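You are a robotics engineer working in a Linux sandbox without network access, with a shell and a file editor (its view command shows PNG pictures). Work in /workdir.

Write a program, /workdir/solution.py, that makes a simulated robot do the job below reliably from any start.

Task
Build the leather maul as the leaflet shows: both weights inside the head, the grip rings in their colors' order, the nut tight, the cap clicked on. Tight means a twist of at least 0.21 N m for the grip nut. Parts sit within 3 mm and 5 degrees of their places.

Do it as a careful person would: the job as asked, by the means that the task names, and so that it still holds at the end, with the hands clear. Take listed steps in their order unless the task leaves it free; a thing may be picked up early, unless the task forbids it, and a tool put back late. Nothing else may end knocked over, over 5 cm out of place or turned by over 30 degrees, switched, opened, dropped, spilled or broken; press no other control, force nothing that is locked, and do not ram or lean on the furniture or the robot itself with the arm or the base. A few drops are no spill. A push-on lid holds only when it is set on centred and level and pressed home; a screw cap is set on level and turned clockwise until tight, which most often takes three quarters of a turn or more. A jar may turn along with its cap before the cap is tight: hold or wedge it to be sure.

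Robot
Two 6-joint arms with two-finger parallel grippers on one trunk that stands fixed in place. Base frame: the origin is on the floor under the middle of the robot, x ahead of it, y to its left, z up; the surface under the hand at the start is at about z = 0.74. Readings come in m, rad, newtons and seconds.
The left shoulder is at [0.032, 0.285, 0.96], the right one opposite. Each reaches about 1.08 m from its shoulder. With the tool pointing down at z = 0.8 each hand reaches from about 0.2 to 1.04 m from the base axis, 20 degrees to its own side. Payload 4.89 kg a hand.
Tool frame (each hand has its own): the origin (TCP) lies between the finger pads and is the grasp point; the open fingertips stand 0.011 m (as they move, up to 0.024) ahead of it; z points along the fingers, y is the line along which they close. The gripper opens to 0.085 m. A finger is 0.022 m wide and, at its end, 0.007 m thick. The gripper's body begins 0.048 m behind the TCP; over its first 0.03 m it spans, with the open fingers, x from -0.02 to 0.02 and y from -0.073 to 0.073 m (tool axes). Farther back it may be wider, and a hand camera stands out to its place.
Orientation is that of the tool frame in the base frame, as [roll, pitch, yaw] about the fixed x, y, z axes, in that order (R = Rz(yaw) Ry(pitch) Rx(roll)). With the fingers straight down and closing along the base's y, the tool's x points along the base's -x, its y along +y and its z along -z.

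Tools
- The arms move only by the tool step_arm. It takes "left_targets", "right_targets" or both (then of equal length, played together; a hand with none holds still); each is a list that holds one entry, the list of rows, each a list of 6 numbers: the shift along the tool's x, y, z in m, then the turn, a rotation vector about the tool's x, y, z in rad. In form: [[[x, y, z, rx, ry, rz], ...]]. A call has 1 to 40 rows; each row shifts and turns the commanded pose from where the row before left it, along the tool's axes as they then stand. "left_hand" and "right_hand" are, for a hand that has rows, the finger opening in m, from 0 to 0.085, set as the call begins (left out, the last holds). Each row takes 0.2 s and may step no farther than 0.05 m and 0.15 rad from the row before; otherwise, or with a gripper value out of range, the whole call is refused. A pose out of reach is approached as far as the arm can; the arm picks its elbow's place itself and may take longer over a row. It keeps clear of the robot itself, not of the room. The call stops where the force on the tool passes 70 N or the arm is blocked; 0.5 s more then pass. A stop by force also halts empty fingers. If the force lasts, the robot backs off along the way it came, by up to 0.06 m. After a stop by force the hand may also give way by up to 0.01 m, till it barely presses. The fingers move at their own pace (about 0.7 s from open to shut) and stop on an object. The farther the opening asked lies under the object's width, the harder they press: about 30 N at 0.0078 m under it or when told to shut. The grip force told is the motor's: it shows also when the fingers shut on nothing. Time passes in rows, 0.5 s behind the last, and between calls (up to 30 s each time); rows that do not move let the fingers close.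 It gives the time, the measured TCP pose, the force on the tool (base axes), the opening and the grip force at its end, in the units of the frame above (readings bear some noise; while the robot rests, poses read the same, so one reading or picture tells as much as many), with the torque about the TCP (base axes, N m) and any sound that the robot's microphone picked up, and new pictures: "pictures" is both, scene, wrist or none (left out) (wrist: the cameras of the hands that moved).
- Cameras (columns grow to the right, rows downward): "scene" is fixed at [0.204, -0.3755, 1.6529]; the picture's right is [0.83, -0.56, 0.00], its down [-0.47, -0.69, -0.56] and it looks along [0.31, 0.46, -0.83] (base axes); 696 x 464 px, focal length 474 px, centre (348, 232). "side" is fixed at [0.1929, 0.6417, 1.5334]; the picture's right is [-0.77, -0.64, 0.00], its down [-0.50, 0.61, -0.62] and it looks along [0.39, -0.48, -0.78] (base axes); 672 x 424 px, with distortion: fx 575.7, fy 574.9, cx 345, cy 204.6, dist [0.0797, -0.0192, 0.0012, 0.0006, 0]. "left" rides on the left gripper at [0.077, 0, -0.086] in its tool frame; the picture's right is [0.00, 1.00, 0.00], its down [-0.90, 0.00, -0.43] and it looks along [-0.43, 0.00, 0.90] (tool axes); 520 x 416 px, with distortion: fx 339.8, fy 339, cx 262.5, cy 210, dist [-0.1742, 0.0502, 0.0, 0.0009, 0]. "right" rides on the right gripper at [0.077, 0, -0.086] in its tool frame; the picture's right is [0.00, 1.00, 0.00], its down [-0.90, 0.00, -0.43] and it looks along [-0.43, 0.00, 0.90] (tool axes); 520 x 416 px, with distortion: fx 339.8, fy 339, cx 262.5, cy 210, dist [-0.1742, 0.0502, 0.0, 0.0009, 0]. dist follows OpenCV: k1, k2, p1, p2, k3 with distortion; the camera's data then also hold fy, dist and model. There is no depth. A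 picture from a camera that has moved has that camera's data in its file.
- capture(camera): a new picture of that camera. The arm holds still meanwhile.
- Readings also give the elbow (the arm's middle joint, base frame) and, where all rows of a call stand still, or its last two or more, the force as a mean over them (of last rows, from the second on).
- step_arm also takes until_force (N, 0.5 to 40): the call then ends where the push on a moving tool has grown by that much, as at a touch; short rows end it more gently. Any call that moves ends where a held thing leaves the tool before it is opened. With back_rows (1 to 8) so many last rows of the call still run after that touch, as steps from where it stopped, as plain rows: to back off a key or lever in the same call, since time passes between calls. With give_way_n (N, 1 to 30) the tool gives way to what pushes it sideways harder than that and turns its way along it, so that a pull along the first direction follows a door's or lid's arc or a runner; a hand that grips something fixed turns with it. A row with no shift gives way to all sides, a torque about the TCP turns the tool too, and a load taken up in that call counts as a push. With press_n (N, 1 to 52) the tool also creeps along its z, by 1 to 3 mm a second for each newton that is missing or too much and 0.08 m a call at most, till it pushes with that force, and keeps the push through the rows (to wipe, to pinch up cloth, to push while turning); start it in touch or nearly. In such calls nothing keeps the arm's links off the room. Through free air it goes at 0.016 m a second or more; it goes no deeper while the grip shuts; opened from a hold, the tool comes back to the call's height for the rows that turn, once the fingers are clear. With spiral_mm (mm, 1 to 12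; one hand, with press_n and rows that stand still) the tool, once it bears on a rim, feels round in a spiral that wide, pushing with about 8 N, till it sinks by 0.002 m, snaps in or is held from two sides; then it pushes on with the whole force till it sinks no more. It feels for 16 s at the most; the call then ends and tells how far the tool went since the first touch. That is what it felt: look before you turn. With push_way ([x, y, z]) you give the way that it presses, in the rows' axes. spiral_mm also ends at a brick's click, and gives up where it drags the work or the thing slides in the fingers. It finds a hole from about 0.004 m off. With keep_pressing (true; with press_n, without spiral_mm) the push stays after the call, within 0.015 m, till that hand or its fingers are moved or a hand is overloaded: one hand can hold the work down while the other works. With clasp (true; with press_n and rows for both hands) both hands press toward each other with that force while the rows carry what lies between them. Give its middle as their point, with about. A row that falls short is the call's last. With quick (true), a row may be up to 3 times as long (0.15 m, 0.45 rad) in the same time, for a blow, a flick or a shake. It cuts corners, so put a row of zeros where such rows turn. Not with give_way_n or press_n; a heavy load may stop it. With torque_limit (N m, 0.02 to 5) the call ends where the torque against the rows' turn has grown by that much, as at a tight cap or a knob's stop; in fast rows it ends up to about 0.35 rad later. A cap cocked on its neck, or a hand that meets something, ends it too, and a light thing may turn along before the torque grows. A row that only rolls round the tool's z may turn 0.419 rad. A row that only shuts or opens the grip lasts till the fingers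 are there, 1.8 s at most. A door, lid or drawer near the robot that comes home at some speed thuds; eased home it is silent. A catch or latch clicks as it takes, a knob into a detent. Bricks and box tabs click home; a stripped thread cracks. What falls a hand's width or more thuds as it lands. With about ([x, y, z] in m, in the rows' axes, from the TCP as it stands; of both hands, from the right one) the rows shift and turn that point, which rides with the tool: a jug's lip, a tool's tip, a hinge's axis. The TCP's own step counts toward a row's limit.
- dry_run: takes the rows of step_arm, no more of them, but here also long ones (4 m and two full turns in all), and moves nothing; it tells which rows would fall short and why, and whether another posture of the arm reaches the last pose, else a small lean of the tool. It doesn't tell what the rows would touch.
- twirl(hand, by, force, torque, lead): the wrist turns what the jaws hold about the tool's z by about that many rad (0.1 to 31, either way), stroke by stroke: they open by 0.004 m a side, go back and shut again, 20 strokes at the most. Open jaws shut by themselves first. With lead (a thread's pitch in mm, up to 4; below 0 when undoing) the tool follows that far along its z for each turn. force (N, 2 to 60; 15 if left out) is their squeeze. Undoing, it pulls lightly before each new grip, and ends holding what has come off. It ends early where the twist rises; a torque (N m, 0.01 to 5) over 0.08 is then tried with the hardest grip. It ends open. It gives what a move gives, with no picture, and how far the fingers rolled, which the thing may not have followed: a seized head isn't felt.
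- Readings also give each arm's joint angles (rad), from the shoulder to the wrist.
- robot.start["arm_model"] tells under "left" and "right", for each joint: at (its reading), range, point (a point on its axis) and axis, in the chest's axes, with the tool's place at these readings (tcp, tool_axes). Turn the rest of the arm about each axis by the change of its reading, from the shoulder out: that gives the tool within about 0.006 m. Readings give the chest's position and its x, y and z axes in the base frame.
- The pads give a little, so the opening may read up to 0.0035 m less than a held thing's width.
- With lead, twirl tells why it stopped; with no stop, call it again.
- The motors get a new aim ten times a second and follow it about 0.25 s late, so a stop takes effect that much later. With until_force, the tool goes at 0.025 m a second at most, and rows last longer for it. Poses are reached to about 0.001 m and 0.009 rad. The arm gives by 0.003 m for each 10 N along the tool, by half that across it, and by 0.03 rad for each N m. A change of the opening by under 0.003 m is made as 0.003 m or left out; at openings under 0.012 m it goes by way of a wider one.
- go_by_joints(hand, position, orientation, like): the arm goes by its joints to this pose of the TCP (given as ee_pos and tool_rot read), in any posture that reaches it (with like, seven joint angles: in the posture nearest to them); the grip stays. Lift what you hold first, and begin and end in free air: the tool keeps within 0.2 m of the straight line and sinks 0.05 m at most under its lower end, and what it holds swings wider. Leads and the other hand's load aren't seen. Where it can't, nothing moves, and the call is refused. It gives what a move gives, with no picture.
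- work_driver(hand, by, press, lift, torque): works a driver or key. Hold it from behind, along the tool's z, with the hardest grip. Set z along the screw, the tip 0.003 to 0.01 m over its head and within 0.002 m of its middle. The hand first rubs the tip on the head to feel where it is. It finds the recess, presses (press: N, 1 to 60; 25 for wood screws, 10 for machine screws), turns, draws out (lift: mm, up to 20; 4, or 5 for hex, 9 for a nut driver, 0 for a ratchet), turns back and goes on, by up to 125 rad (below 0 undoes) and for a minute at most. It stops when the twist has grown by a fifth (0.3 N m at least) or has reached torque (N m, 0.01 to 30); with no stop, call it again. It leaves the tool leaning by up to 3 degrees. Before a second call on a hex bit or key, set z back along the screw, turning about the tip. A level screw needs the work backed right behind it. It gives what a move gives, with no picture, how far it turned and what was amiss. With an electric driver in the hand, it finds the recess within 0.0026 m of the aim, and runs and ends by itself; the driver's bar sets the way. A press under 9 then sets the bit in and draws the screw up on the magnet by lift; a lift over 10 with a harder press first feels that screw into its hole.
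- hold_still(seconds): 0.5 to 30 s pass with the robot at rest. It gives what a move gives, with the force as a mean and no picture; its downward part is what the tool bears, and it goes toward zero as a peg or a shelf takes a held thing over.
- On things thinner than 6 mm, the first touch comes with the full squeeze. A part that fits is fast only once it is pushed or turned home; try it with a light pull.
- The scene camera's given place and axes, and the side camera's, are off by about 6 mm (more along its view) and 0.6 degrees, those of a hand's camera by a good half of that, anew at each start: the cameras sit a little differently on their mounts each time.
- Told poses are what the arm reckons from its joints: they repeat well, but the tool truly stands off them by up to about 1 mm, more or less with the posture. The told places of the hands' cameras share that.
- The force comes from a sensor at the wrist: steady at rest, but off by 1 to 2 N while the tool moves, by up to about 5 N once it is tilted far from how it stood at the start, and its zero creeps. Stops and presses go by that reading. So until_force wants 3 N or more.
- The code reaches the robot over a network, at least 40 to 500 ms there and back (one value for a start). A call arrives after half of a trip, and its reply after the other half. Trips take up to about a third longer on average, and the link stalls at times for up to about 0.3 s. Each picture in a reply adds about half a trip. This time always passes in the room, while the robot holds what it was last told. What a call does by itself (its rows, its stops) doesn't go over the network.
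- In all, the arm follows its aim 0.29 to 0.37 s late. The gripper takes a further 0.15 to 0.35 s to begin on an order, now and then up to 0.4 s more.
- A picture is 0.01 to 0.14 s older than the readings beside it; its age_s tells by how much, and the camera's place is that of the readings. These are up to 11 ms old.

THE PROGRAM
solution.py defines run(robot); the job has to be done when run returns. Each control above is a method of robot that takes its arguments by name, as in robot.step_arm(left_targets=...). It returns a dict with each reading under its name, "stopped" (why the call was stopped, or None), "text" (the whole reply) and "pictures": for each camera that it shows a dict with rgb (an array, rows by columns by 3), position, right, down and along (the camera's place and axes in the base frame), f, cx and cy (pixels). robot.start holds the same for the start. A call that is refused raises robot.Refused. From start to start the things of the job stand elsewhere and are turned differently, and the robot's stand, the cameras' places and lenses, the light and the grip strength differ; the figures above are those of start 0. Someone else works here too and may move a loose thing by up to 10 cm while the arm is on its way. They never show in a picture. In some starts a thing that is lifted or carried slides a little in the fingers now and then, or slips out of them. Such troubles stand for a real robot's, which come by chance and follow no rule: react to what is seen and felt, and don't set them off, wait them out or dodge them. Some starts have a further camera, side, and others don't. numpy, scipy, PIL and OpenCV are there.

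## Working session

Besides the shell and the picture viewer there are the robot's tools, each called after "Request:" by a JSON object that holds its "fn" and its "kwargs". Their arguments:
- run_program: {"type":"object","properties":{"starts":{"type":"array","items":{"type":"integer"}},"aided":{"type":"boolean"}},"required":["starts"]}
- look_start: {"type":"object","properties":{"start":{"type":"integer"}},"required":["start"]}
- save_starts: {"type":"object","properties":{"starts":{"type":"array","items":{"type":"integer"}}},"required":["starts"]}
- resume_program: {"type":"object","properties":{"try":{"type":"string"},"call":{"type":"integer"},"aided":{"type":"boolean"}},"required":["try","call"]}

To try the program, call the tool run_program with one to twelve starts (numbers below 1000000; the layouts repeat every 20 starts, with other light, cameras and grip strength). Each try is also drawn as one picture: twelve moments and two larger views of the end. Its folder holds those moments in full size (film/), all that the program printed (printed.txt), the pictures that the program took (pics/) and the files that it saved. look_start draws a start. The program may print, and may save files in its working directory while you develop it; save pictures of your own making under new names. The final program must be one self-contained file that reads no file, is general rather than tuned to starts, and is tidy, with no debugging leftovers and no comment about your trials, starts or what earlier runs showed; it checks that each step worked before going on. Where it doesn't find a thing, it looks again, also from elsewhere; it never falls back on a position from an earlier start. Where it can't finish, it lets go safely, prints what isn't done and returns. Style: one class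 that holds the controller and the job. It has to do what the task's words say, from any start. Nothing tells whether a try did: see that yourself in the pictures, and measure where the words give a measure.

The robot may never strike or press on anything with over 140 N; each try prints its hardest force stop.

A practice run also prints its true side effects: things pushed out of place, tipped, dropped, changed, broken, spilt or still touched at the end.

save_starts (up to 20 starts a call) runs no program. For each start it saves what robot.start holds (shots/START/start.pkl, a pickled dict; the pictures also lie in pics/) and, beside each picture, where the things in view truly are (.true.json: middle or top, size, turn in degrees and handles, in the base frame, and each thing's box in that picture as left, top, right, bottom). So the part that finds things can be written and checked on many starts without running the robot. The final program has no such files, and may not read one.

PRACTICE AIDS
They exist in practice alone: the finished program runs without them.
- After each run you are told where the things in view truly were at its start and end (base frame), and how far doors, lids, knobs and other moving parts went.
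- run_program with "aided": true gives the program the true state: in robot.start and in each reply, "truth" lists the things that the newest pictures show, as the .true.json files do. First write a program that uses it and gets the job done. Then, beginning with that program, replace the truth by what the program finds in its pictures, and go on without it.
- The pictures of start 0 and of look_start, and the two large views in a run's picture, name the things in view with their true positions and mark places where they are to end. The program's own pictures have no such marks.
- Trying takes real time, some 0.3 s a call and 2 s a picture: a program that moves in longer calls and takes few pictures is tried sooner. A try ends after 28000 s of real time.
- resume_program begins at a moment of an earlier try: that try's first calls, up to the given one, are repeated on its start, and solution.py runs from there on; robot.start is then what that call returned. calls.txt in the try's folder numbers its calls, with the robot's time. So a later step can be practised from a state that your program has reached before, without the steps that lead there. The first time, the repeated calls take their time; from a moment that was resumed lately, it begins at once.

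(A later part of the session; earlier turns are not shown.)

```bash
cd /workdir; cat dev/p2_vision.py
```

```text
    # -------------------------------------------------------------- pictures

    def view_of(self, hand):
        """The newest picture of a hand's camera, with the camera's data and the maps that matching needs."""
        picture, (place, axes) = self.state["pictures"][hand], self.tool(hand)
        image = cv2.GaussianBlur(np.asarray(picture["rgb"], np.float32), (0, 0), 0.7)
        logs = np.log(image + 25.0)
        du, dv = (cv2.Sobel(logs, cv2.CV_32F, *order, scale=0.125) for order in ((1, 0), (0, 1)))
        uu, vv, uv = (np.sum(a * b, axis=2) for a, b in ((du, du), (dv, dv), (du, dv)))
        around = cv2.GaussianBlur(uu + vv, (0, 0), 2.0)
        floor = 0.3 * around + 4 * np.median(around) + 0.0004
        view = SimpleNamespace(
            hand=hand, image=image, tool=(place, axes), place=place + axes @ self.eye[hand],
            axes=np.array([picture["right"], picture["down"], picture["along"]], float).T,
            focus=np.array([picture["f"], picture.get("fy", picture["f"])]),
            centre=np.array([picture["cx"], picture["cy"]]), dist=np.array(picture.get("dist", np.zeros(5))),
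            edges=np.dstack([uu - vv, 2 * uv]) / (uu + vv + floor)[..., None],
            free=np.ones(image.shape[:2], np.uint8), peaks={})
        self.mask_fingers(view)
        view.edges *= view.free[..., None]
        self.mark_board(view)
        return view

    def mark_board(self, view):
        """Marks the pixels of the board's colour, and notes how that colour looks to the view's camera."""
        tints, usable = self.tints(view.image), (view.free > 0) & (view.image.max(axis=2) < 250)
        view.tint = self.board_tint.get(view.hand, BOARD_TINT)
        for spread in (BOARD_SPREAD if view.hand in self.board_tint else 2 * BOARD_SPREAD, BOARD_SPREAD):
            view.board = usable & np.all(np.abs(tints - view.tint) < spread, axis=2)
            if view.board.mean() > 0.05:
                view.tint = self.board_tint[view.hand] = np.median(tints[view.board], axis=0)

    @staticmethod
    def tints(colours):
        """Colours as logs of green, of red over green and of blue over green."""
        red, green, blue = np.moveaxis(np.log(colours + 8.0), -1, 0)
        return np.stack([green, red - green, blue - green], axis=-1)

    def mask_fingers(self, view):
        """Marks the pixels that the hand's own fingers and palm hide."""
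        place, axes = view.tool
        low, high = (corner[:6] for corner in self.hand_boxes(self.opening(view.hand)))
        share = np.array(list(np.ndindex(4, 4, 4))) / 3
        for a, b in zip(low, high):
            pixels = self.project(view, (a + share * (b - a)) @ axes.T + place)
            cv2.fillConvexPoly(view.free, cv2.convexHull(np.clip(pixels, -2000, 2000).astype(np.int32)), 0)
        view.free[int(self.project(view, place + axes @ PALM_EDGE)[1]):] = 0
        margin = 5 if view.hand in self.mount else 25
        view.free = cv2.erode(view.free, np.ones((margin, margin), np.uint8))

    def camera(self, view):
        """A view's place and axes, set right by what is known of the camera's mount."""
        if view.hand not in self.mount:
            return view.place, view.axes
        shift, turn = self.mount[view.hand]
        return view.place + view.axes @ shift, view.axes @ turn

    def project(self, view, points):
        """The pixels at which points show."""
        place, axes = self.camera(view)
        local = (points - place) @ axes
        depth = np.maximum(local[..., 2], 0.01)
        x, y = (np.minimum(np.maximum(local[..., i] / depth, -2.0), 2.0) for i in (0, 1))
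        k1, k2, p1, p2, k3 = view.dist
        square = x * x + y * y
        scale = 1 + square * (k1 + square * (k2 + square * k3)) + 2 * (p2 * x + p1 * y)
        return np.stack([x * scale + p2 * square, y * scale + p1 * square], axis=-1) * view.focus + view.centre

    def unproject(self, view, pixels, z):
        """The points at a height that show at pixels."""
        lens = np.array([[view.focus[0], 0, view.centre[0]], [0, view.focus[1], view.centre[1]], [0, 0, 1]])
        flat = cv2.undistortPoints(np.array(pixels, float).reshape(-1, 1, 2), lens, view.dist)[:, 0]
        place, axes = self.camera(view)
        rays = np.c_[flat, np.ones(len(flat))] @ axes.T
        return place + rays * ((z - place[2]) / np.minimum(rays[:, 2], -1e-3))[:, None]

    @staticmethod
    def sample(image, pixels):
        """An image's values at pixels; zero outside it."""
        flat = pixels.reshape(-1, 2)
        maps = np.zeros((len(flat) // 256 + 1, 256, 2), np.float32)
        maps.reshape(-1, 2)[:len(flat)] = flat
        values = cv2.remap(image, maps, None, cv2.INTER_LINEAR, borderMode=cv2.BORDER_CONSTANT)
        return values.reshape(-1, *image.shape[2:])[:len(flat)].reshape(*pixels.shape[:-1], *image.shape[2:])

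    # -------------------------------------------------------------- outlines

    @staticmethod
    def part(kind, base, axis=UP):
        return SimpleNamespace(kind=kind, base=np.array(base, float), axis=np.array(axis, float))

    @staticmethod
    def middle(part):
        """The middle of a part; for the core, of its foot."""
        return part.base + part.axis * (FOOT_HEIGHT if part.kind == "core" else HEIGHT[part.kind]) / 2

    @staticmethod
    @cache
    def samples(kind, spacing):
        """Samples along a kind's rims and along its section, some mm apart, each as columns."""
        section = np.array(SECTIONS[kind]) / 1000
        steps = np.diff(section, axis=0)
        lengths = np.linalg.norm(steps, axis=1)
        ways = steps / lengths[:, None]
        rims, flanks = [], []
        for i, (r, h) in enumerate(section):
            count = int(2000 * np.pi * r / spacing) + 6
            sides = np.r_[ways[max(i - 1, 0)], ways[min(i, len(ways) - 1)]]
            rims += [(r, h, np.cos(angle), np.sin(angle), *sides, CREASES[kind].get(i, 0.0))
                     for angle in (np.arange(count) + 0.5) * 2 * np.pi / count]
        for corner, way, length in zip(section, ways, lengths):
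            count = int(1000 * length / spacing) if abs(way[1]) > 0.1 else 0
            flanks += [(*(corner + way * length * (i + 0.5) / count), *way, side)
                       for i in range(count) for side in (-1, 1)]
        return np.array(rims).T, np.array(flanks).T

    def contour(self, eye, part, spacing):
        """Points, tangents and weights along a part's rims and flanks as seen from a place."""
        height = (eye - part.base) @ part.axis
        toward = eye - part.base - height * part.axis
        distance = np.linalg.norm(toward) + 1e-12
        u = toward / distance if distance > 1e-6 else self.across(part.axis)[0]
        frame = np.array([u, np.cross(part.axis, u), part.axis])
        rims, flanks = self.samples(part.kind, spacing)
        r, h, cos, sin, dr, dh, next_dr, next_dh, crease = rims
        before = (distance * cos - r) * dh > (height - h) * dr
        after = (distance * cos - r) * next_dh > (height - h) * next_dr
        rims = np.array([r * cos, r * sin, h, -sin, cos, 0 * h, np.where(before & after, crease, before | after)])
        r, h, dr, dh, side = flanks
        cos = (r + (height - h) * dr / dh) / distance
        sin = side * np.sqrt(np.maximum(1 - cos ** 2, 0.0))
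        flanks = np.array([r * cos, r * sin, h, dr * cos, dr * sin, dh, np.abs(cos) < 0.98])
        rows = np.hstack([rims, flanks]).T
        rows = rows[rows[:, 6] > 0]
        return part.base + rows[:, :3] @ frame, rows[:, 3:6] @ frame, rows[:, 6]

    @staticmethod
    def hidden(eye, points, part, margin):
        """Which points lie behind a part, taken thicker by a margin, as seen from a place."""
        along = (points - part.base) @ part.axis
        rise = (eye - points) @ part.axis + 1e-12
        start = points - part.base - np.outer(along, part.axis)
        run = eye - points - np.outer(rise, part.axis)
        nearest = -np.sum(start * run, axis=1) / (np.sum(run * run, axis=1) + 1e-12)
        solids = [(RADIUS[part.kind], 0.0, HEIGHT[part.kind])]
        if part.kind == "core":
            solids = [(RADIUS["core"], 0.0, FOOT_HEIGHT), (ROD_RADIUS, FOOT_HEIGHT, 0.19)]
        behind = np.zeros(len(points), bool)
        for radius, low, high in solids:
            ends = (np.array([[low - margin], [high + margin]]) - along) / rise
            first, last = np.maximum(ends.min(axis=0), 0.0), np.minimum(ends.max(axis=0), 1.0)
            closest = start + run * np.clip(nearest, first, last)[:, None]
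            behind |= (first < last) & (np.linalg.norm(closest, axis=1) < radius + margin)
        return behind

    def outline(self, view, parts, others=()):
        """The edges of parts that a view can show: points, pixels, normals, weights and the share in sight."""
        eye = self.camera(view)[0]
        pieces, whole = [], 0.0
        for part in parts:
            spacing = np.clip(np.round(4000 * np.linalg.norm(eye - self.middle(part)) / view.focus[0]) / 2, 0.5, 3)
            points, tangents, weights = self.contour(eye, part, spacing)
            keep = np.ones(len(points), bool)
            for body in parts:
                if body is not part or part.kind == "core":
                    keep &= ~self.hidden(eye, points, body, -0.0006)
            whole += weights[keep].sum()
            sight = (part.base - eye) / np.linalg.norm(part.base - eye)
            for body in others:
                aside = body.base - eye - sight * ((body.base - eye) @ sight)
                if aside @ aside < (HEIGHT[body.kind] + HEIGHT[part.kind] + 0.06) ** 2:
                    keep &= ~self.hidden(eye, points, body, 0.001)
            pieces.append(np.c_[points, tangents, weights][keep])
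        pieces = np.vstack(pieces)
        pixels = self.project(view, pieces[:, :3])
        keep = self.sample(view.free, pixels + 3) * self.sample(view.free, pixels - 3) > 0
        pieces = pieces[keep]
        outline = self.traced(view, pieces[:, :3], pieces[:, 3:6], pieces[:, 6])
        outline.share = outline.weights.sum() / max(whole, 1e-9)
        return outline

    def traced(self, view, points, tangents, weights):
        """An outline in a view; its pattern is what the view's edges hold along it where it fits."""
        pixels = self.project(view, points)
        du, dv = (self.project(view, points + 1e-4 * tangents) - pixels).T
        nu, nv = np.array([dv, -du]) / (np.hypot(du, dv) + 1e-12)
        pattern = np.c_[nu * nu - nv * nv, 2 * nu * nv] * (weights / (weights.sum() + 1e-9))[:, None]
        return SimpleNamespace(points=points, pixels=pixels, normals=np.c_[nu, nv], weights=weights, pattern=pattern)

    def agreement(self, view, outline, pixels):
        """How well edges run along an outline laid at pixels (one set or many), from 0 to about 0.8."""
        return np.einsum("...ij,ij->...", self.sample(view.edges, pixels), outline.pattern)

    @staticmethod
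    def both_ways(outline):
        """An outline's pattern as two, along and across its main way; a mere straight edge fits only one."""
        main, weights = outline.pattern.sum(axis=0), np.linalg.norm(outline.pattern, axis=1)
        cosines = outline.pattern @ main / (weights * np.linalg.norm(main) + 1e-12)
        shares = 1 + np.array([cosines, -cosines])
        return (shares / (shares @ weights + 1e-9)[:, None])[..., None] * outline.pattern

    def edge_offsets(self, view, outline, span):
        """How far along its normal the picture's edge lies from each point of an outline, and how clear it is."""
        offsets = np.arange(-span - 1, span + 1.01, 0.5)
        pixels = outline.pixels[:, None] + offsets[:, None] * outline.normals[:, None]
        colours = self.sample(view.image, pixels)
        slopes = np.linalg.norm(colours[:, 2:] - colours[:, :-2], axis=2)
        left, mid, right = slopes[:, :-2], slopes[:, 1:-1], slopes[:, 2:]
        peaks = (mid >= left) & (mid > right)
        best = np.argmax(peaks * mid * np.exp(-(offsets[2:-2] / span) ** 2), axis=1)
        left, mid, right, found = (np.take_along_axis(a, best[:, None], 1)[:, 0] for a in (left, mid, right, peaks))
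        fine = 0.25 * (left - right) / np.minimum(left - 2 * mid + right, -1e-6)
        clear = mid ** 2 / (mid ** 2 + (3.0 + 0.03 * colours.mean(axis=(1, 2))) ** 2)
        return offsets[2:-2][best] + fine * found, found * clear

    def moved(self, parts, twist, pivot):
        """Parts shifted and turned about a pivot by a twist (shift, rotation vector)."""
        turn = Rotation.from_rotvec(twist[3:]).as_matrix()
        return [self.part(p.kind, pivot + twist[:3] + turn @ (p.base - pivot), turn @ p.axis) for p in parts]

    def refine(self, views, parts, freedoms, others=(), spans=(3, 2, 1.5, 1.5)):
        """Parts moved as one onto the edges in views; freedoms are the twists that they may be off by."""
        pivot, freedoms = self.middle(parts[0]), np.array(freedoms, float)
        amounts, now = np.zeros(len(freedoms)), parts
        for span in spans:
            normal, push = np.eye(len(freedoms)), -amounts
            for view in views:
                outline = self.outline(view, now, others)
                if len(outline.points) < 8:
                    continue
                offsets, clear = self.edge_offsets(view, outline, span)
                motions = freedoms[:, None, :3] + np.cross(freedoms[:, None, 3:], outline.points - pivot)
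                slides = (self.project(view, outline.points + 0.01 * motions) - outline.pixels) / 0.01
                rates = np.sum(slides * outline.normals, axis=2)
                weights = outline.weights * clear / (1 + (2.5 * offsets / span) ** 2)
                normal, push = normal + (rates * weights) @ rates.T, push + rates @ (weights * offsets)
            amounts = amounts + np.linalg.solve(normal, push)
            now = self.moved(parts, amounts @ freedoms, pivot)
        return now

    def slide(self, view, parts, shifts, others=()):
        """Parts shifted by the one of many shifts that lays them best on a view's edges."""
        outline = self.outline(view, parts, others)
        scores = np.concatenate([self.agreement(view, outline, self.project(view, outline.points + some[:, None]))
                                 for some in np.array_split(shifts, len(shifts) // 200 + 1)])
        return self.moved(parts, np.r_[shifts[np.argmax(scores)], 0, 0, 0], np.zeros(3))

    @staticmethod
    def grid(first, second, span, step):
        """Shifts within a span in the plane of two directions."""
        steps = np.arange(-span, span + step / 2, step)
        return (steps[:, None, None] * first + steps[:, None] * second).reshape(-1, 3)

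    def colour_fit(self, view, part):
        """How well the colour that a view shows where a part lies suits its kind, from 0 to 1."""
        eye, middle = self.camera(view)[0], self.middle(part)
        toward = (eye - middle) / np.linalg.norm(eye - middle)
        rise = toward @ part.axis
        angles = np.linspace(0, 2 * np.pi, 16, endpoint=False)[:, None]
        if abs(rise) > 0.5:
            u, v = self.across(part.axis)
            points = (middle + np.sign(rise) * (middle - part.base)
                      + 0.7 * RADIUS[part.kind] * (np.cos(angles) * u + np.sin(angles) * v))
        else:
            outward = (toward - rise * part.axis) / np.sqrt(1 - rise ** 2)
            points = middle + RADIUS[part.kind] * outward + 0.6 * np.cos(angles) * (middle - part.base)
        tint = np.median(self.tints(self.sample(view.image, self.project(view, points))), axis=0) - view.tint
        off = (tint - np.clip(tint, *COLOURS[part.kind])) / [0.4, 0.13, 0.13]
        return np.exp(-0.5 * off @ off * (1.0 if part.axis[2] > 0.95 else 0.3))

    def rating(self, views, part, others=()):
        """How well a part's outline and colour fit the views that show it; None if none does."""
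        ratings, weights = [], []
        for view in views:
            outline = self.outline(view, [part], others)
            if outline.share > (0.3 if part.kind == "core" else 0.6):
                colour = self.colour_fit(view, part) if outline.share > 0.8 else 0.9
                edges = np.tensordot(self.both_ways(outline), self.sample(view.edges, outline.pixels))
                ratings.append(edges.min() * (0.4 + 0.6 * colour))
                weights.append(outline.share ** 4)
        return np.average(ratings, weights=weights) if ratings else None
```

```bash
cd /workdir; cat dev/p3_find.py dev/p4_look.py
```

```text
    # --------------------------------------------------------- finding things

    def find_board(self, views):
        """Lays the board's outline round the largest patch of its colour."""
        step, corner = 0.002, np.array([0.2, -0.8])
        cells = np.moveaxis(np.mgrid[0:500, 0:800], 0, -1) * step + corner
        points = np.dstack([cells, np.full(cells.shape[:2], self.board.top)])
        votes = np.zeros(cells.shape[:2], np.float32)
        for view in views:
            votes += self.sample((2.0 * view.board - view.free).astype(np.float32), self.project(view, points))
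        labels = ndimage.label(ndimage.binary_opening(votes > 0, iterations=3))[0]
        sizes = np.bincount(labels.ravel(), minlength=2)[1:]
        if sizes.max() * step ** 2 < 0.03:
            raise Trouble("the board is not to be seen")
        patch = cells[labels == np.argmax(sizes) + 1]
        angle = np.radians((cv2.minAreaRect(patch.astype(np.float32))[2] + 45) % 90 - 45)
        axes = np.array([[np.cos(angle), -np.sin(angle)], [np.sin(angle), np.cos(angle)]])
        low, high = np.percentile(patch @ axes, [0.5, 99.5], axis=0)
        self.board.centre, self.board.axes, self.board.half = axes @ (low + high) / 2, axes, (high - low) / 1.98

    def settled(self, kind, place, axis):
        """A part with its middle over a place, resting on the board or the table."""
        height = self.ground(place)
        if kind == "core" and abs(axis[2]) < 0.5:
            level = np.r_[axis[:2] / np.linalg.norm(axis[:2]), 0.0]
            fall = height + RADIUS[kind] - self.ground(place + HEIGHT[kind] * level) - 0.003
            axis = Rotation.from_rotvec(np.cross(UP, level) * fall / HEIGHT[kind]).apply(level)
        elif 0.3 < abs(axis[2]) < 0.99:
            height = self.board.top - BOARD_THICKNESS
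        half = self.middle(self.part(kind, np.zeros(3), axis))
        height = height + abs(half[2]) + RADIUS[kind] * np.hypot(*axis[:2])
        return self.part(kind, np.r_[place[:2], height] - half, axis)

    def odd_axes(self, kind, place):
        """The ways that a part may lie at a place other than upright: on its side, or leaning on the board."""
        count = 36 if kind == "core" else 24
        angles = np.arange(count if kind in ONE_WAY_UP else count // 2) * 2 * np.pi / count
        axes = [np.array([np.cos(angle), np.sin(angle), 0.0]) for angle in angles]
        if kind == "core":
            return axes
        local = (place[:2] - self.board.centre) @ self.board.axes
        for i in np.flatnonzero(np.abs(np.abs(local) - self.board.half) < 0.07):
            outward = np.r_[self.board.axes[:, i] * np.sign(local[i]), 0.0]
            axes += [np.cos(tilt) * UP + np.sin(tilt) * outward for tilt in np.radians([20, 32, 44, 58])]
        return axes

    def peaks(self, view, kind, odd):
        """Where in a view the outline of a kind fits best, upright or not: (score, pixel, axis) each."""
        key = (SECTIONS[kind], odd)
        if key in view.peaks:
            return view.peaks[key]
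        eye, found, rim = self.camera(view)[0], [], 2 * TILE
        edges = np.pad(np.moveaxis(view.edges, 2, 0), ((0, 0), (rim, rim + TILE), (rim, rim + TILE)))
        windows = sliding_window_view(edges, (TILE, TILE), axis=(1, 2))
        corners = np.mgrid[0:view.free.shape[1]:TILE, 0:view.free.shape[0]:TILE].reshape(2, -1).T
        for corner, place in zip(corners, self.unproject(view, corners + TILE / 2, self.board.top + 0.01)):
            plain = np.hypot(*windows[:, corner[1] + rim, corner[0] + rim]).max() < 0.6
            if plain or self.board_margin(place) < -0.3 or self.behind(place) > 0.06:
                continue
            for axis in self.odd_axes(kind, place) if odd else [UP]:
                part = self.settled(kind, place, axis)
                middle = self.middle(part)
                part.base += (middle[2] - eye[2]) / (place[2] - eye[2]) * (place - eye) + eye - middle
                points, tangents, weights = self.contour(eye, part, 3.0)
                near = (points - part.base) @ part.axis < (0.061 if odd or kind != "core" else 0.02)
                outline = self.traced(view, points[near], tangents[near], weights[near])
                u, v = np.clip(np.round(outline.pixels - TILE / 2 - corner).astype(int), -rim, rim - 1).T
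                scores = np.tensordot(self.both_ways(outline).swapaxes(1, 2).astype(np.float32),
                                      windows[:, corner[1] + rim + v, corner[0] + rim + u]).min(axis=0)
                for _ in range(1 if odd else 2):
                    _, score, _, pixel = cv2.minMaxLoc(scores)
                    found.append((score, corner + pixel, axis))
                    cv2.circle(scores, pixel, 15, 0.0, -1)
        view.peaks[key] = sorted((peak for peak in found if peak[0] > 0.25), key=lambda peak: -peak[0])[:60]
        return view.peaks[key]

    def guesses(self, view, kind, odd, known=()):
        """The likeliest parts of a kind in one view, away from known ones, as (rating, part)."""
        found = []
        for score, pixel, axis in self.peaks(view, kind, odd):
            part = self.settled(kind, self.unproject(view, pixel, self.board.top + 0.01)[0], axis)
            for _ in range(2):
                part = self.settled(kind, self.unproject(view, pixel, self.middle(part)[2])[0], axis)
            if self.behind(part.base) < 0.03 and not any(self.overlap(part, other) for other in known):
                found.append((score * (0.4 + 0.6 * self.colour_fit(view, part)), part))
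        found.sort(key=lambda guess: -guess[0])
        return [guess for guess in found[:6] if guess[0] > 0.23]

    def overlap(self, one, other):
        """Whether two parts would have to be in the same place."""
        apart = np.linalg.norm((self.middle(one) - self.middle(other))[:2])
        return apart < 0.55 * (RADIUS[one.kind] + RADIUS[other.kind])

    def polish(self, views, part, others=(), span=0.005):
        """A loose part laid onto the edges in views, within what its way of resting allows."""
        shares = [self.outline(view, [part], others).share for view in views]
        if max(shares) < 0.3:
            return part
        best = views[int(np.argmax(np.round(shares, 1) + 1e-3 * np.arange(len(views))))]
        views = [view for view, share in zip(views, shares) if share > 0.3]
        freedoms = [np.r_[0.003 * way, 0, 0, 0] for way in (AHEAD, LEFT)]
        if part.kind == "core" and part.axis[2] < 0.5:
            turned = [self.moved([part], np.r_[0, 0, 0, angle * UP], self.middle(part))[0]
                      for angle in np.radians(np.arange(-8, 8.1, 0.5))]
            part = max(turned, key=lambda core: self.rating(views, core, others) or 0.0)
            span += FOOT_HEIGHT
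        if abs(part.axis[2]) < 0.99:
            hinge = np.cross(UP, part.axis) / np.hypot(*part.axis[:2])
            leaning = abs(part.axis[2]) > 0.3
            freedoms += [np.r_[0, 0, 0, 0.1 * UP], np.r_[0, 0, 0, (0.1 if leaning else 0.01) * hinge],
                         np.r_[(0.001 if leaning else 0.0003) * UP, 0, 0, 0]]
        parts = self.slide(best, [part], self.grid(AHEAD, LEFT, span, 0.001), others)
        return self.refine(views, parts, freedoms, others)[0]

    def candidates(self, views, kind, odd):
        """Where views may show a kind apart from the known parts, either way up: (rating, part) each."""
        known, tried = self.bodies(), []
        guesses = [guess for view in views for way in {False, odd} for guess in self.guesses(view, kind, way, known)]
        for _, part in sorted(guesses, key=lambda guess: -guess[0]):
            if len(tried) < 10 and not any(np.linalg.norm(part.base - other.base) < 0.006
                                           and part.axis @ other.axis > 0.99 for other in tried):
                tried.append(part)
        if kind in ONE_WAY_UP and kind != "core":
            tried += [self.settled(kind, self.middle(part), -part.axis) for part in tried]
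        parts = [self.polish(views, part, known) for part in tried]
        return [(self.rating(views, part, known) or 0.0, part) for part in parts]

    def take_stock(self, views, wanted):
        """Finds wanted kinds in views, plainly upright ones first; gives back the kinds that it did not find."""
        wanted = list(wanted)
        for odd in (False, True):
            rated = [pair for kind in sorted(set(wanted)) for pair in self.candidates(views, kind, odd)]
            for rating, part in sorted(rated, key=lambda pair: -pair[0]):
                doubtful = not odd and abs(self.board_margin(part.base)) < 0.008
                enough = LEAST_RATING if odd else PLAIN_RATING.get(part.kind, 0.6)
                if (rating > enough and not doubtful and part.kind in wanted
                        and not any(self.overlap(part, other) for other in self.bodies())):
                    wanted.remove(part.kind)
                    self.enter(part)
        return wanted

    def enter(self, part):
        if part.kind == "core":
            self.core = part
        else:
            self.parts.append(part)

    def bodies(self, but=None):
        """All parts whose places are known, but one."""
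        return [part for part in (*self.parts, *self.maul()) if part is not but]

    def maul(self, more=0):
        """The core and the parts on it, with so many more of the next ones."""
        if self.core is None:
            return []
        return [self.core, *(self.seated(index) for index in range(self.built + more))]

    def seat(self, index):
        """How high over the core's underside the part with this index in the order belongs."""
        if ORDER[index] == "cap":
            return HEIGHT["core"] - CAP_DEPTH
        if ORDER[index] == "nut":
            return self.nut_height
        below = [kind for kind in ORDER[:index] if kind != "weight" or index < 2]
        return FOOT_HEIGHT + sum(HEIGHT[kind] for kind in below)

    def seated(self, index):
        return self.part(ORDER[index], self.on_rod(self.seat(index)))

    def in_tool(self, part, place, axes):
        """A part as it lies in a tool's frame."""
        return self.part(part.kind, (part.base - place) @ axes, part.axis @ axes)

    def in_base(self, held, place, axes):
        """Where a held part is when the tool has this place and these axes."""
        return self.part(held.kind, place + axes @ held.base, axes @ held.axis)

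    def fit_held(self, view, held):
        """How a held part lies between the pads by a view, and how well it fits there."""
        x, y, z = view.tool[1].T
        freedoms = [np.r_[0.002 * x, 0, 0, 0], np.r_[0.0005 * y, 0, 0, 0], np.r_[0.002 * z, 0, 0, 0],
                    np.r_[0, 0, 0, 0.02 * y]]
        part, fits = self.in_base(held, *view.tool), []
        for turn, span, doubt in ((0.0, 0.0, 0.0), (0.0, 0.009, 0.04), (-0.2, 0.006, 0.2), (0.2, 0.006, 0.2)):
            guess = self.moved([part], np.r_[0, 0, 0, turn * y], self.middle(part))
            if span:
                guess = self.slide(view, guess, self.grid(x, z, span, 0.0006))
            guess = self.refine([view], guess, freedoms, spans=(4, 3, 2, 2, 1.5))
            fits.append((self.score(view, guess) - doubt, guess[0]))
        score, part = max(fits, key=lambda fit: fit[0])
        return self.in_tool(part, *view.tool), score

    def fit_maul(self, view, others=(), more=0):
        """Lays the maul onto a view's edges, where it stood or round about; tells whether it is there."""
        others = [*self.parts, *others]
        for span, step, enough in ((0.004, 0.001, 0.35), (0.12, 0.0025, 0.45)):
            parts = self.slide(view, self.maul(more), self.grid(AHEAD, LEFT, span, step), others)
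            parts = self.refine([view], parts, [np.r_[0.002 * way, 0, 0, 0] for way in (AHEAD, LEFT)], others)
            if self.score(view, parts, others) > enough:
                self.core.base = parts[0].base
                return True
        return False

    def score(self, view, parts, others=()):
        """How well a view's edges agree with parts where they are; 0 if too little of them is in sight."""
        outline = self.outline(view, parts, others)
        return self.agreement(view, outline, outline.pixels) if outline.share > 0.15 else 0.0

    def height_on_rod(self, view, kind, low, high):
        """The height on the rod, between two, at which a view shows a part's top best, and how well."""
        start = max(low, FOOT_HEIGHT)
        outline = self.outline(view, [self.part(kind, self.on_rod(start))], [self.core])
        top = outline.points[:, 2] > self.on_rod(start + 0.6 * HEIGHT[kind])[2]
        outline.pattern *= top[:, None] * outline.weights.sum() / (outline.weights[top].sum() + 1e-9)
        heights = np.arange(low, high, 0.0004)
        points = outline.points + (heights - start)[:, None, None] * UP
        scores = self.agreement(view, outline, self.project(view, points))
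        return heights[np.argmax(scores)], scores.max()

    def on_rod(self, height):
        return self.core.base + height * self.core.axis

    # ----------------------------------------------------------- calibration

    def note_sighting(self, view, part, seen):
        """Notes where a view shows the top of a part that stands on the board."""
        if seen.axis[2] > 0.999 and seen.kind != "core" and self.board_margin(seen.base) > 0.008:
            pixel = self.project(view, seen.base + HEIGHT[seen.kind] * UP)
            self.sightings.append(SimpleNamespace(view=view, part=part, pixel=pixel))

    def first_sightings(self, views):
        """Notes the plainly upright parts in each view, and which of them are the same."""
        same = []
        for view in views:
            rated = []
            for kind in sorted(set(ORDER)):
                for _, part in self.guesses(view, kind, False)[:3]:
                    part = self.polish([view], part)
                    if self.outline(view, [part]).share > 0.9:
                        rated.append((self.rating([view], part), part))
            taken = []
            for rating, part in sorted(rated, key=lambda pair: -pair[0]):
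                if rating > 0.52 and not any(self.overlap(part, other) for other in taken):
                    taken.append(part)
                    same.append(next((other for other in same if other.kind == part.kind
                                      and self.overlap(part, other)), part))
                    self.note_sighting(view, same[-1], part)

    def calibrate(self, hand):
        """Finds how a hand's camera sits on its mount: all its sightings of a part have to meet."""
        groups = {}
        for sighting in self.sightings:
            if sighting.view.hand == hand:
                groups.setdefault(id(sighting.view), []).append(sighting)
        sightings = [sighting for group in groups.values() for sighting in group]
        same = np.array([[one.part is other.part for other in sightings] for one in sightings], float)
        heights = [np.array([self.board.top + HEIGHT[one.part.kind] for one in group]) for group in groups.values()]
        noise = np.array([0.0001 + 0.0006 * (one.view.place[2] - self.board.top) for one in sightings])

        def misses(values):
            self.mount[hand] = (0.004 * values[:3], Rotation.from_rotvec(0.007 * values[3:]).as_matrix())
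            if not sightings:
                return values
            places = np.vstack([self.unproject(group[0].view, [one.pixel for one in group], z)[:, :2]
                                for group, z in zip(groups.values(), heights)])
            means = (same / noise ** 2) @ places / (same @ noise ** -2)[:, None]
            return np.r_[((places - means) / noise[:, None]).ravel(), values]

        start = least_squares(misses, np.zeros(6), loss="soft_l1", diff_step=None).x
        misses(least_squares(misses, start, loss="cauchy", f_scale=2.0).x)

    # --------------------------------------------------------- looking round

    def look(self, hand):
        """A new view from a hand's camera."""
        self.command(hand, np.zeros((1, 6)), pictures="wrist")
        return self.view_of(hand)

    def on_board(self, ahead, left):
        """The point of the board's plane that lies so far from its middle."""
        return np.r_[self.board.centre + self.board.axes @ [ahead, left], self.board.top]

    def hands_for(self, place):
        """Both hands, the one on a place's side of the board first."""
        return HANDS if place[1] > self.board.centre[1] else HANDS[::-1]

    def look_round(self, outlooks):
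        """Views from over places, each given with the hand's yaw in degrees."""
        views = []
        for place, yaw in outlooks:
            hand = self.hands_for(place)[0]
            self.park(self.other(hand))
            for share in (1.0, 0.9, 0.8):
                pose = np.r_[share * place[:2], self.board.top + 0.3, np.radians([yaw, 15])]
                found = self.route(hand, pose, MAX_OPENING, self.obstacles())
                if found and not self.move(hand, found[0], MAX_OPENING):
                    views.append(self.look(hand))
                    break
        return views

    def board_outlooks(self):
        length = self.board.half[1]
        return [(self.on_board(ahead, side * share * length), side * yaw) for side in (1, -1)
                for ahead, share, yaw in ((0.06, 0.6, -80), (-0.06, 0.6, -80), (0.0, 0.4, 0), (0.06, 0.4, 80))]

    def table_outlooks(self):
        depth, length = self.board.half
        return [(self.on_board(ahead, side * left), side * yaw) for side in (-1, 1)
                for ahead, left, yaw in ((0.0, length + 0.15, -80), (-depth - 0.08, length, -40),
                                         (-depth - 0.1, 0.1, 0))]

    def survey(self):
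        """Finds the board, how the hands' cameras sit, and the parts."""
        try:
            self.find_board([self.view_of(hand) for hand in HANDS])
        except Trouble:
            self.board_tint.clear()
        for _ in range(3):
            thought = np.r_[self.board.centre, self.board.half]
            views = self.look_round(self.board_outlooks())
            self.find_board(views)
            if np.abs(np.r_[self.board.centre, self.board.half] - thought).max() < 0.04:
                break
        self.first_sightings(views)
        self.map_out(views)
        self.feel_board()
        self.map_out(views)

    def map_out(self, views):
        """Works out the cameras' mounts, the board's outline and the parts' places anew from views."""
        for hand in HANDS:
            self.calibrate(hand)
        self.find_board(views)
        self.core, self.parts = None, []
        self.take_stock(views, self.missing())
        for sighting in self.sightings:
            sighting.part = next((part for part in self.parts if part.kind == sighting.part.kind
                                  and self.overlap(part, sighting.part)), sighting.part)

    def feel_board(self):
        """Measures the board's height with a light touch of the fingertips."""
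        for spot in self.free_spots(0.02)[:4]:
            hand = self.hands_for(spot)[0]
            self.park(self.other(hand))
            pose = np.r_[spot + 0.06 * UP, 0.0, 0.0]
            found = self.route(hand, pose, 0.02, self.obstacles())
            if found and not self.move(hand, found[0][:-1], 0.02):
                touched = (not self.feel(hand, [pose], force=8)
                           and self.move(hand, [self.shifted(pose, -0.07 * UP)], step=0.003, until_force=4))
                top = self.pose(hand)[2] - self.reach(self.opening(hand))
                self.rise(hand)
                if touched and top < self.board.top + 0.005:
                    self.board.top = top
                    return

    def free_spots(self, radius, away_from=None):
        """Places on the board for a thing of a radius, the roomiest and handiest first."""
        depth, length = self.board.half - radius - 0.015
        spots = np.array([self.on_board(ahead, left) for ahead in np.arange(-depth, 0.3 * depth, 0.01)
                          for left in np.arange(-length, length, 0.01)])
        room = np.full(len(spots), 0.08)
        for body in self.bodies():
            points = self.part_points(body)
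            tall = 0.08 if points[:, 2].max() > self.board.top + 0.1 else 0.0
            room = np.minimum(room, cdist(spots[:, :2], points[:, :2]).min(axis=1) - radius - tall)
        merit = room - 0.1 * np.linalg.norm(spots - self.on_board(-0.05, 0.0), axis=1)
        chosen = [] if away_from is None else [away_from]
        for index in np.argsort(-merit):
            if room[index] > 0.015 and all(np.linalg.norm(spots[index] - spot) > 0.05 for spot in chosen):
                chosen.append(spots[index])
        return chosen[away_from is not None:]

    def missing(self):
        """The kinds that are still needed and whose places aren't known."""
        wanted = Counter(ORDER[self.built:]) - Counter(part.kind for part in self.parts)
        return [*wanted.elements(), *(["core"] if self.core is None else [])]

    def forget(self, part):
        self.parts = [other for other in self.parts if other is not part]
        if part is self.core:
            self.core = None

    def review(self, view, target=None):
        """Sets right the loose parts that a view shows and forgets those that are gone; tells if target is there."""
        there = True
        for part in [*self.parts, *([self.core] if target is self.core is not None else [])]:
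            others, eye = self.bodies(part), self.camera(view)[0]
            steep = np.linalg.norm((eye - part.base)[:2]) < 1.2 * (eye - part.base)[2]
            if part is not target and not (steep and self.outline(view, [part], others).share > 0.9):
                continue
            seen = self.polish([view], part, others)
            rating = self.rating([view], seen, others)
            if rating is None:
                continue
            if rating > (0.42 if part is not target else 0.27):
                self.note_sighting(view, part, seen)
                part.base, part.axis = seen.base, seen.axis
            elif rating < 0.15 or part is target:
                self.forget(part)
                self.lost_near, there = part.base, there and part is not target
        return there

    def search(self):
        """Looks for what is missing: on the rod, near where it was last, over the board, then over the table."""
        rounds, near, views = [self.board_outlooks(), self.table_outlooks()], self.lost_near, []
        if near is not None:
            rounds.insert(0, [(near, -50), (near, 50)])
        if self.core is not None and ORDER[self.built] in self.missing():
            if near is None or np.linalg.norm((near - self.core.base)[:2]) < 0.04:
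                self.look_on_rod()
        for outlooks in rounds:
            for view in self.look_round(outlooks):
                self.review(view)
                views.append(view)
            self.lost_near = None
            if not self.take_stock(views, self.missing()):
                return

    def look_on_rod(self):
        """Sees whether the next part has slid down the rod to its seat by itself."""
        view, kind, seat = self.find_maul(), ORDER[self.built], self.seat(self.built)
        height, score = self.height_on_rod(view, kind, seat - HEIGHT[kind] - 0.004, HEIGHT["core"])
        part = self.part(kind, self.on_rod(height))
        if score > 0.45 and abs(height - seat) < 0.6 * HEIGHT[kind] and self.colour_fit(view, part) > 0.45:
            if kind == "cap":
                self.enter(part)
            else:
                self.built += 1

    def find_maul(self):
        """Makes sure of where the maul stands, looking from round its last place; gives the view that shows it."""
        inward = LEFT * np.sign(self.board.centre[1] - self.core.base[1])
        for aside in (0.1 * inward, -0.1 * inward, -0.12 * AHEAD):
            for view in self.look_round([(self.core.base + aside, 0)]):
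                if self.fit_maul(view):
                    return view
        if not self.built:
            self.lost_near, self.core = self.core.base, None
        raise Trouble("the maul no longer stands where it stood")
```

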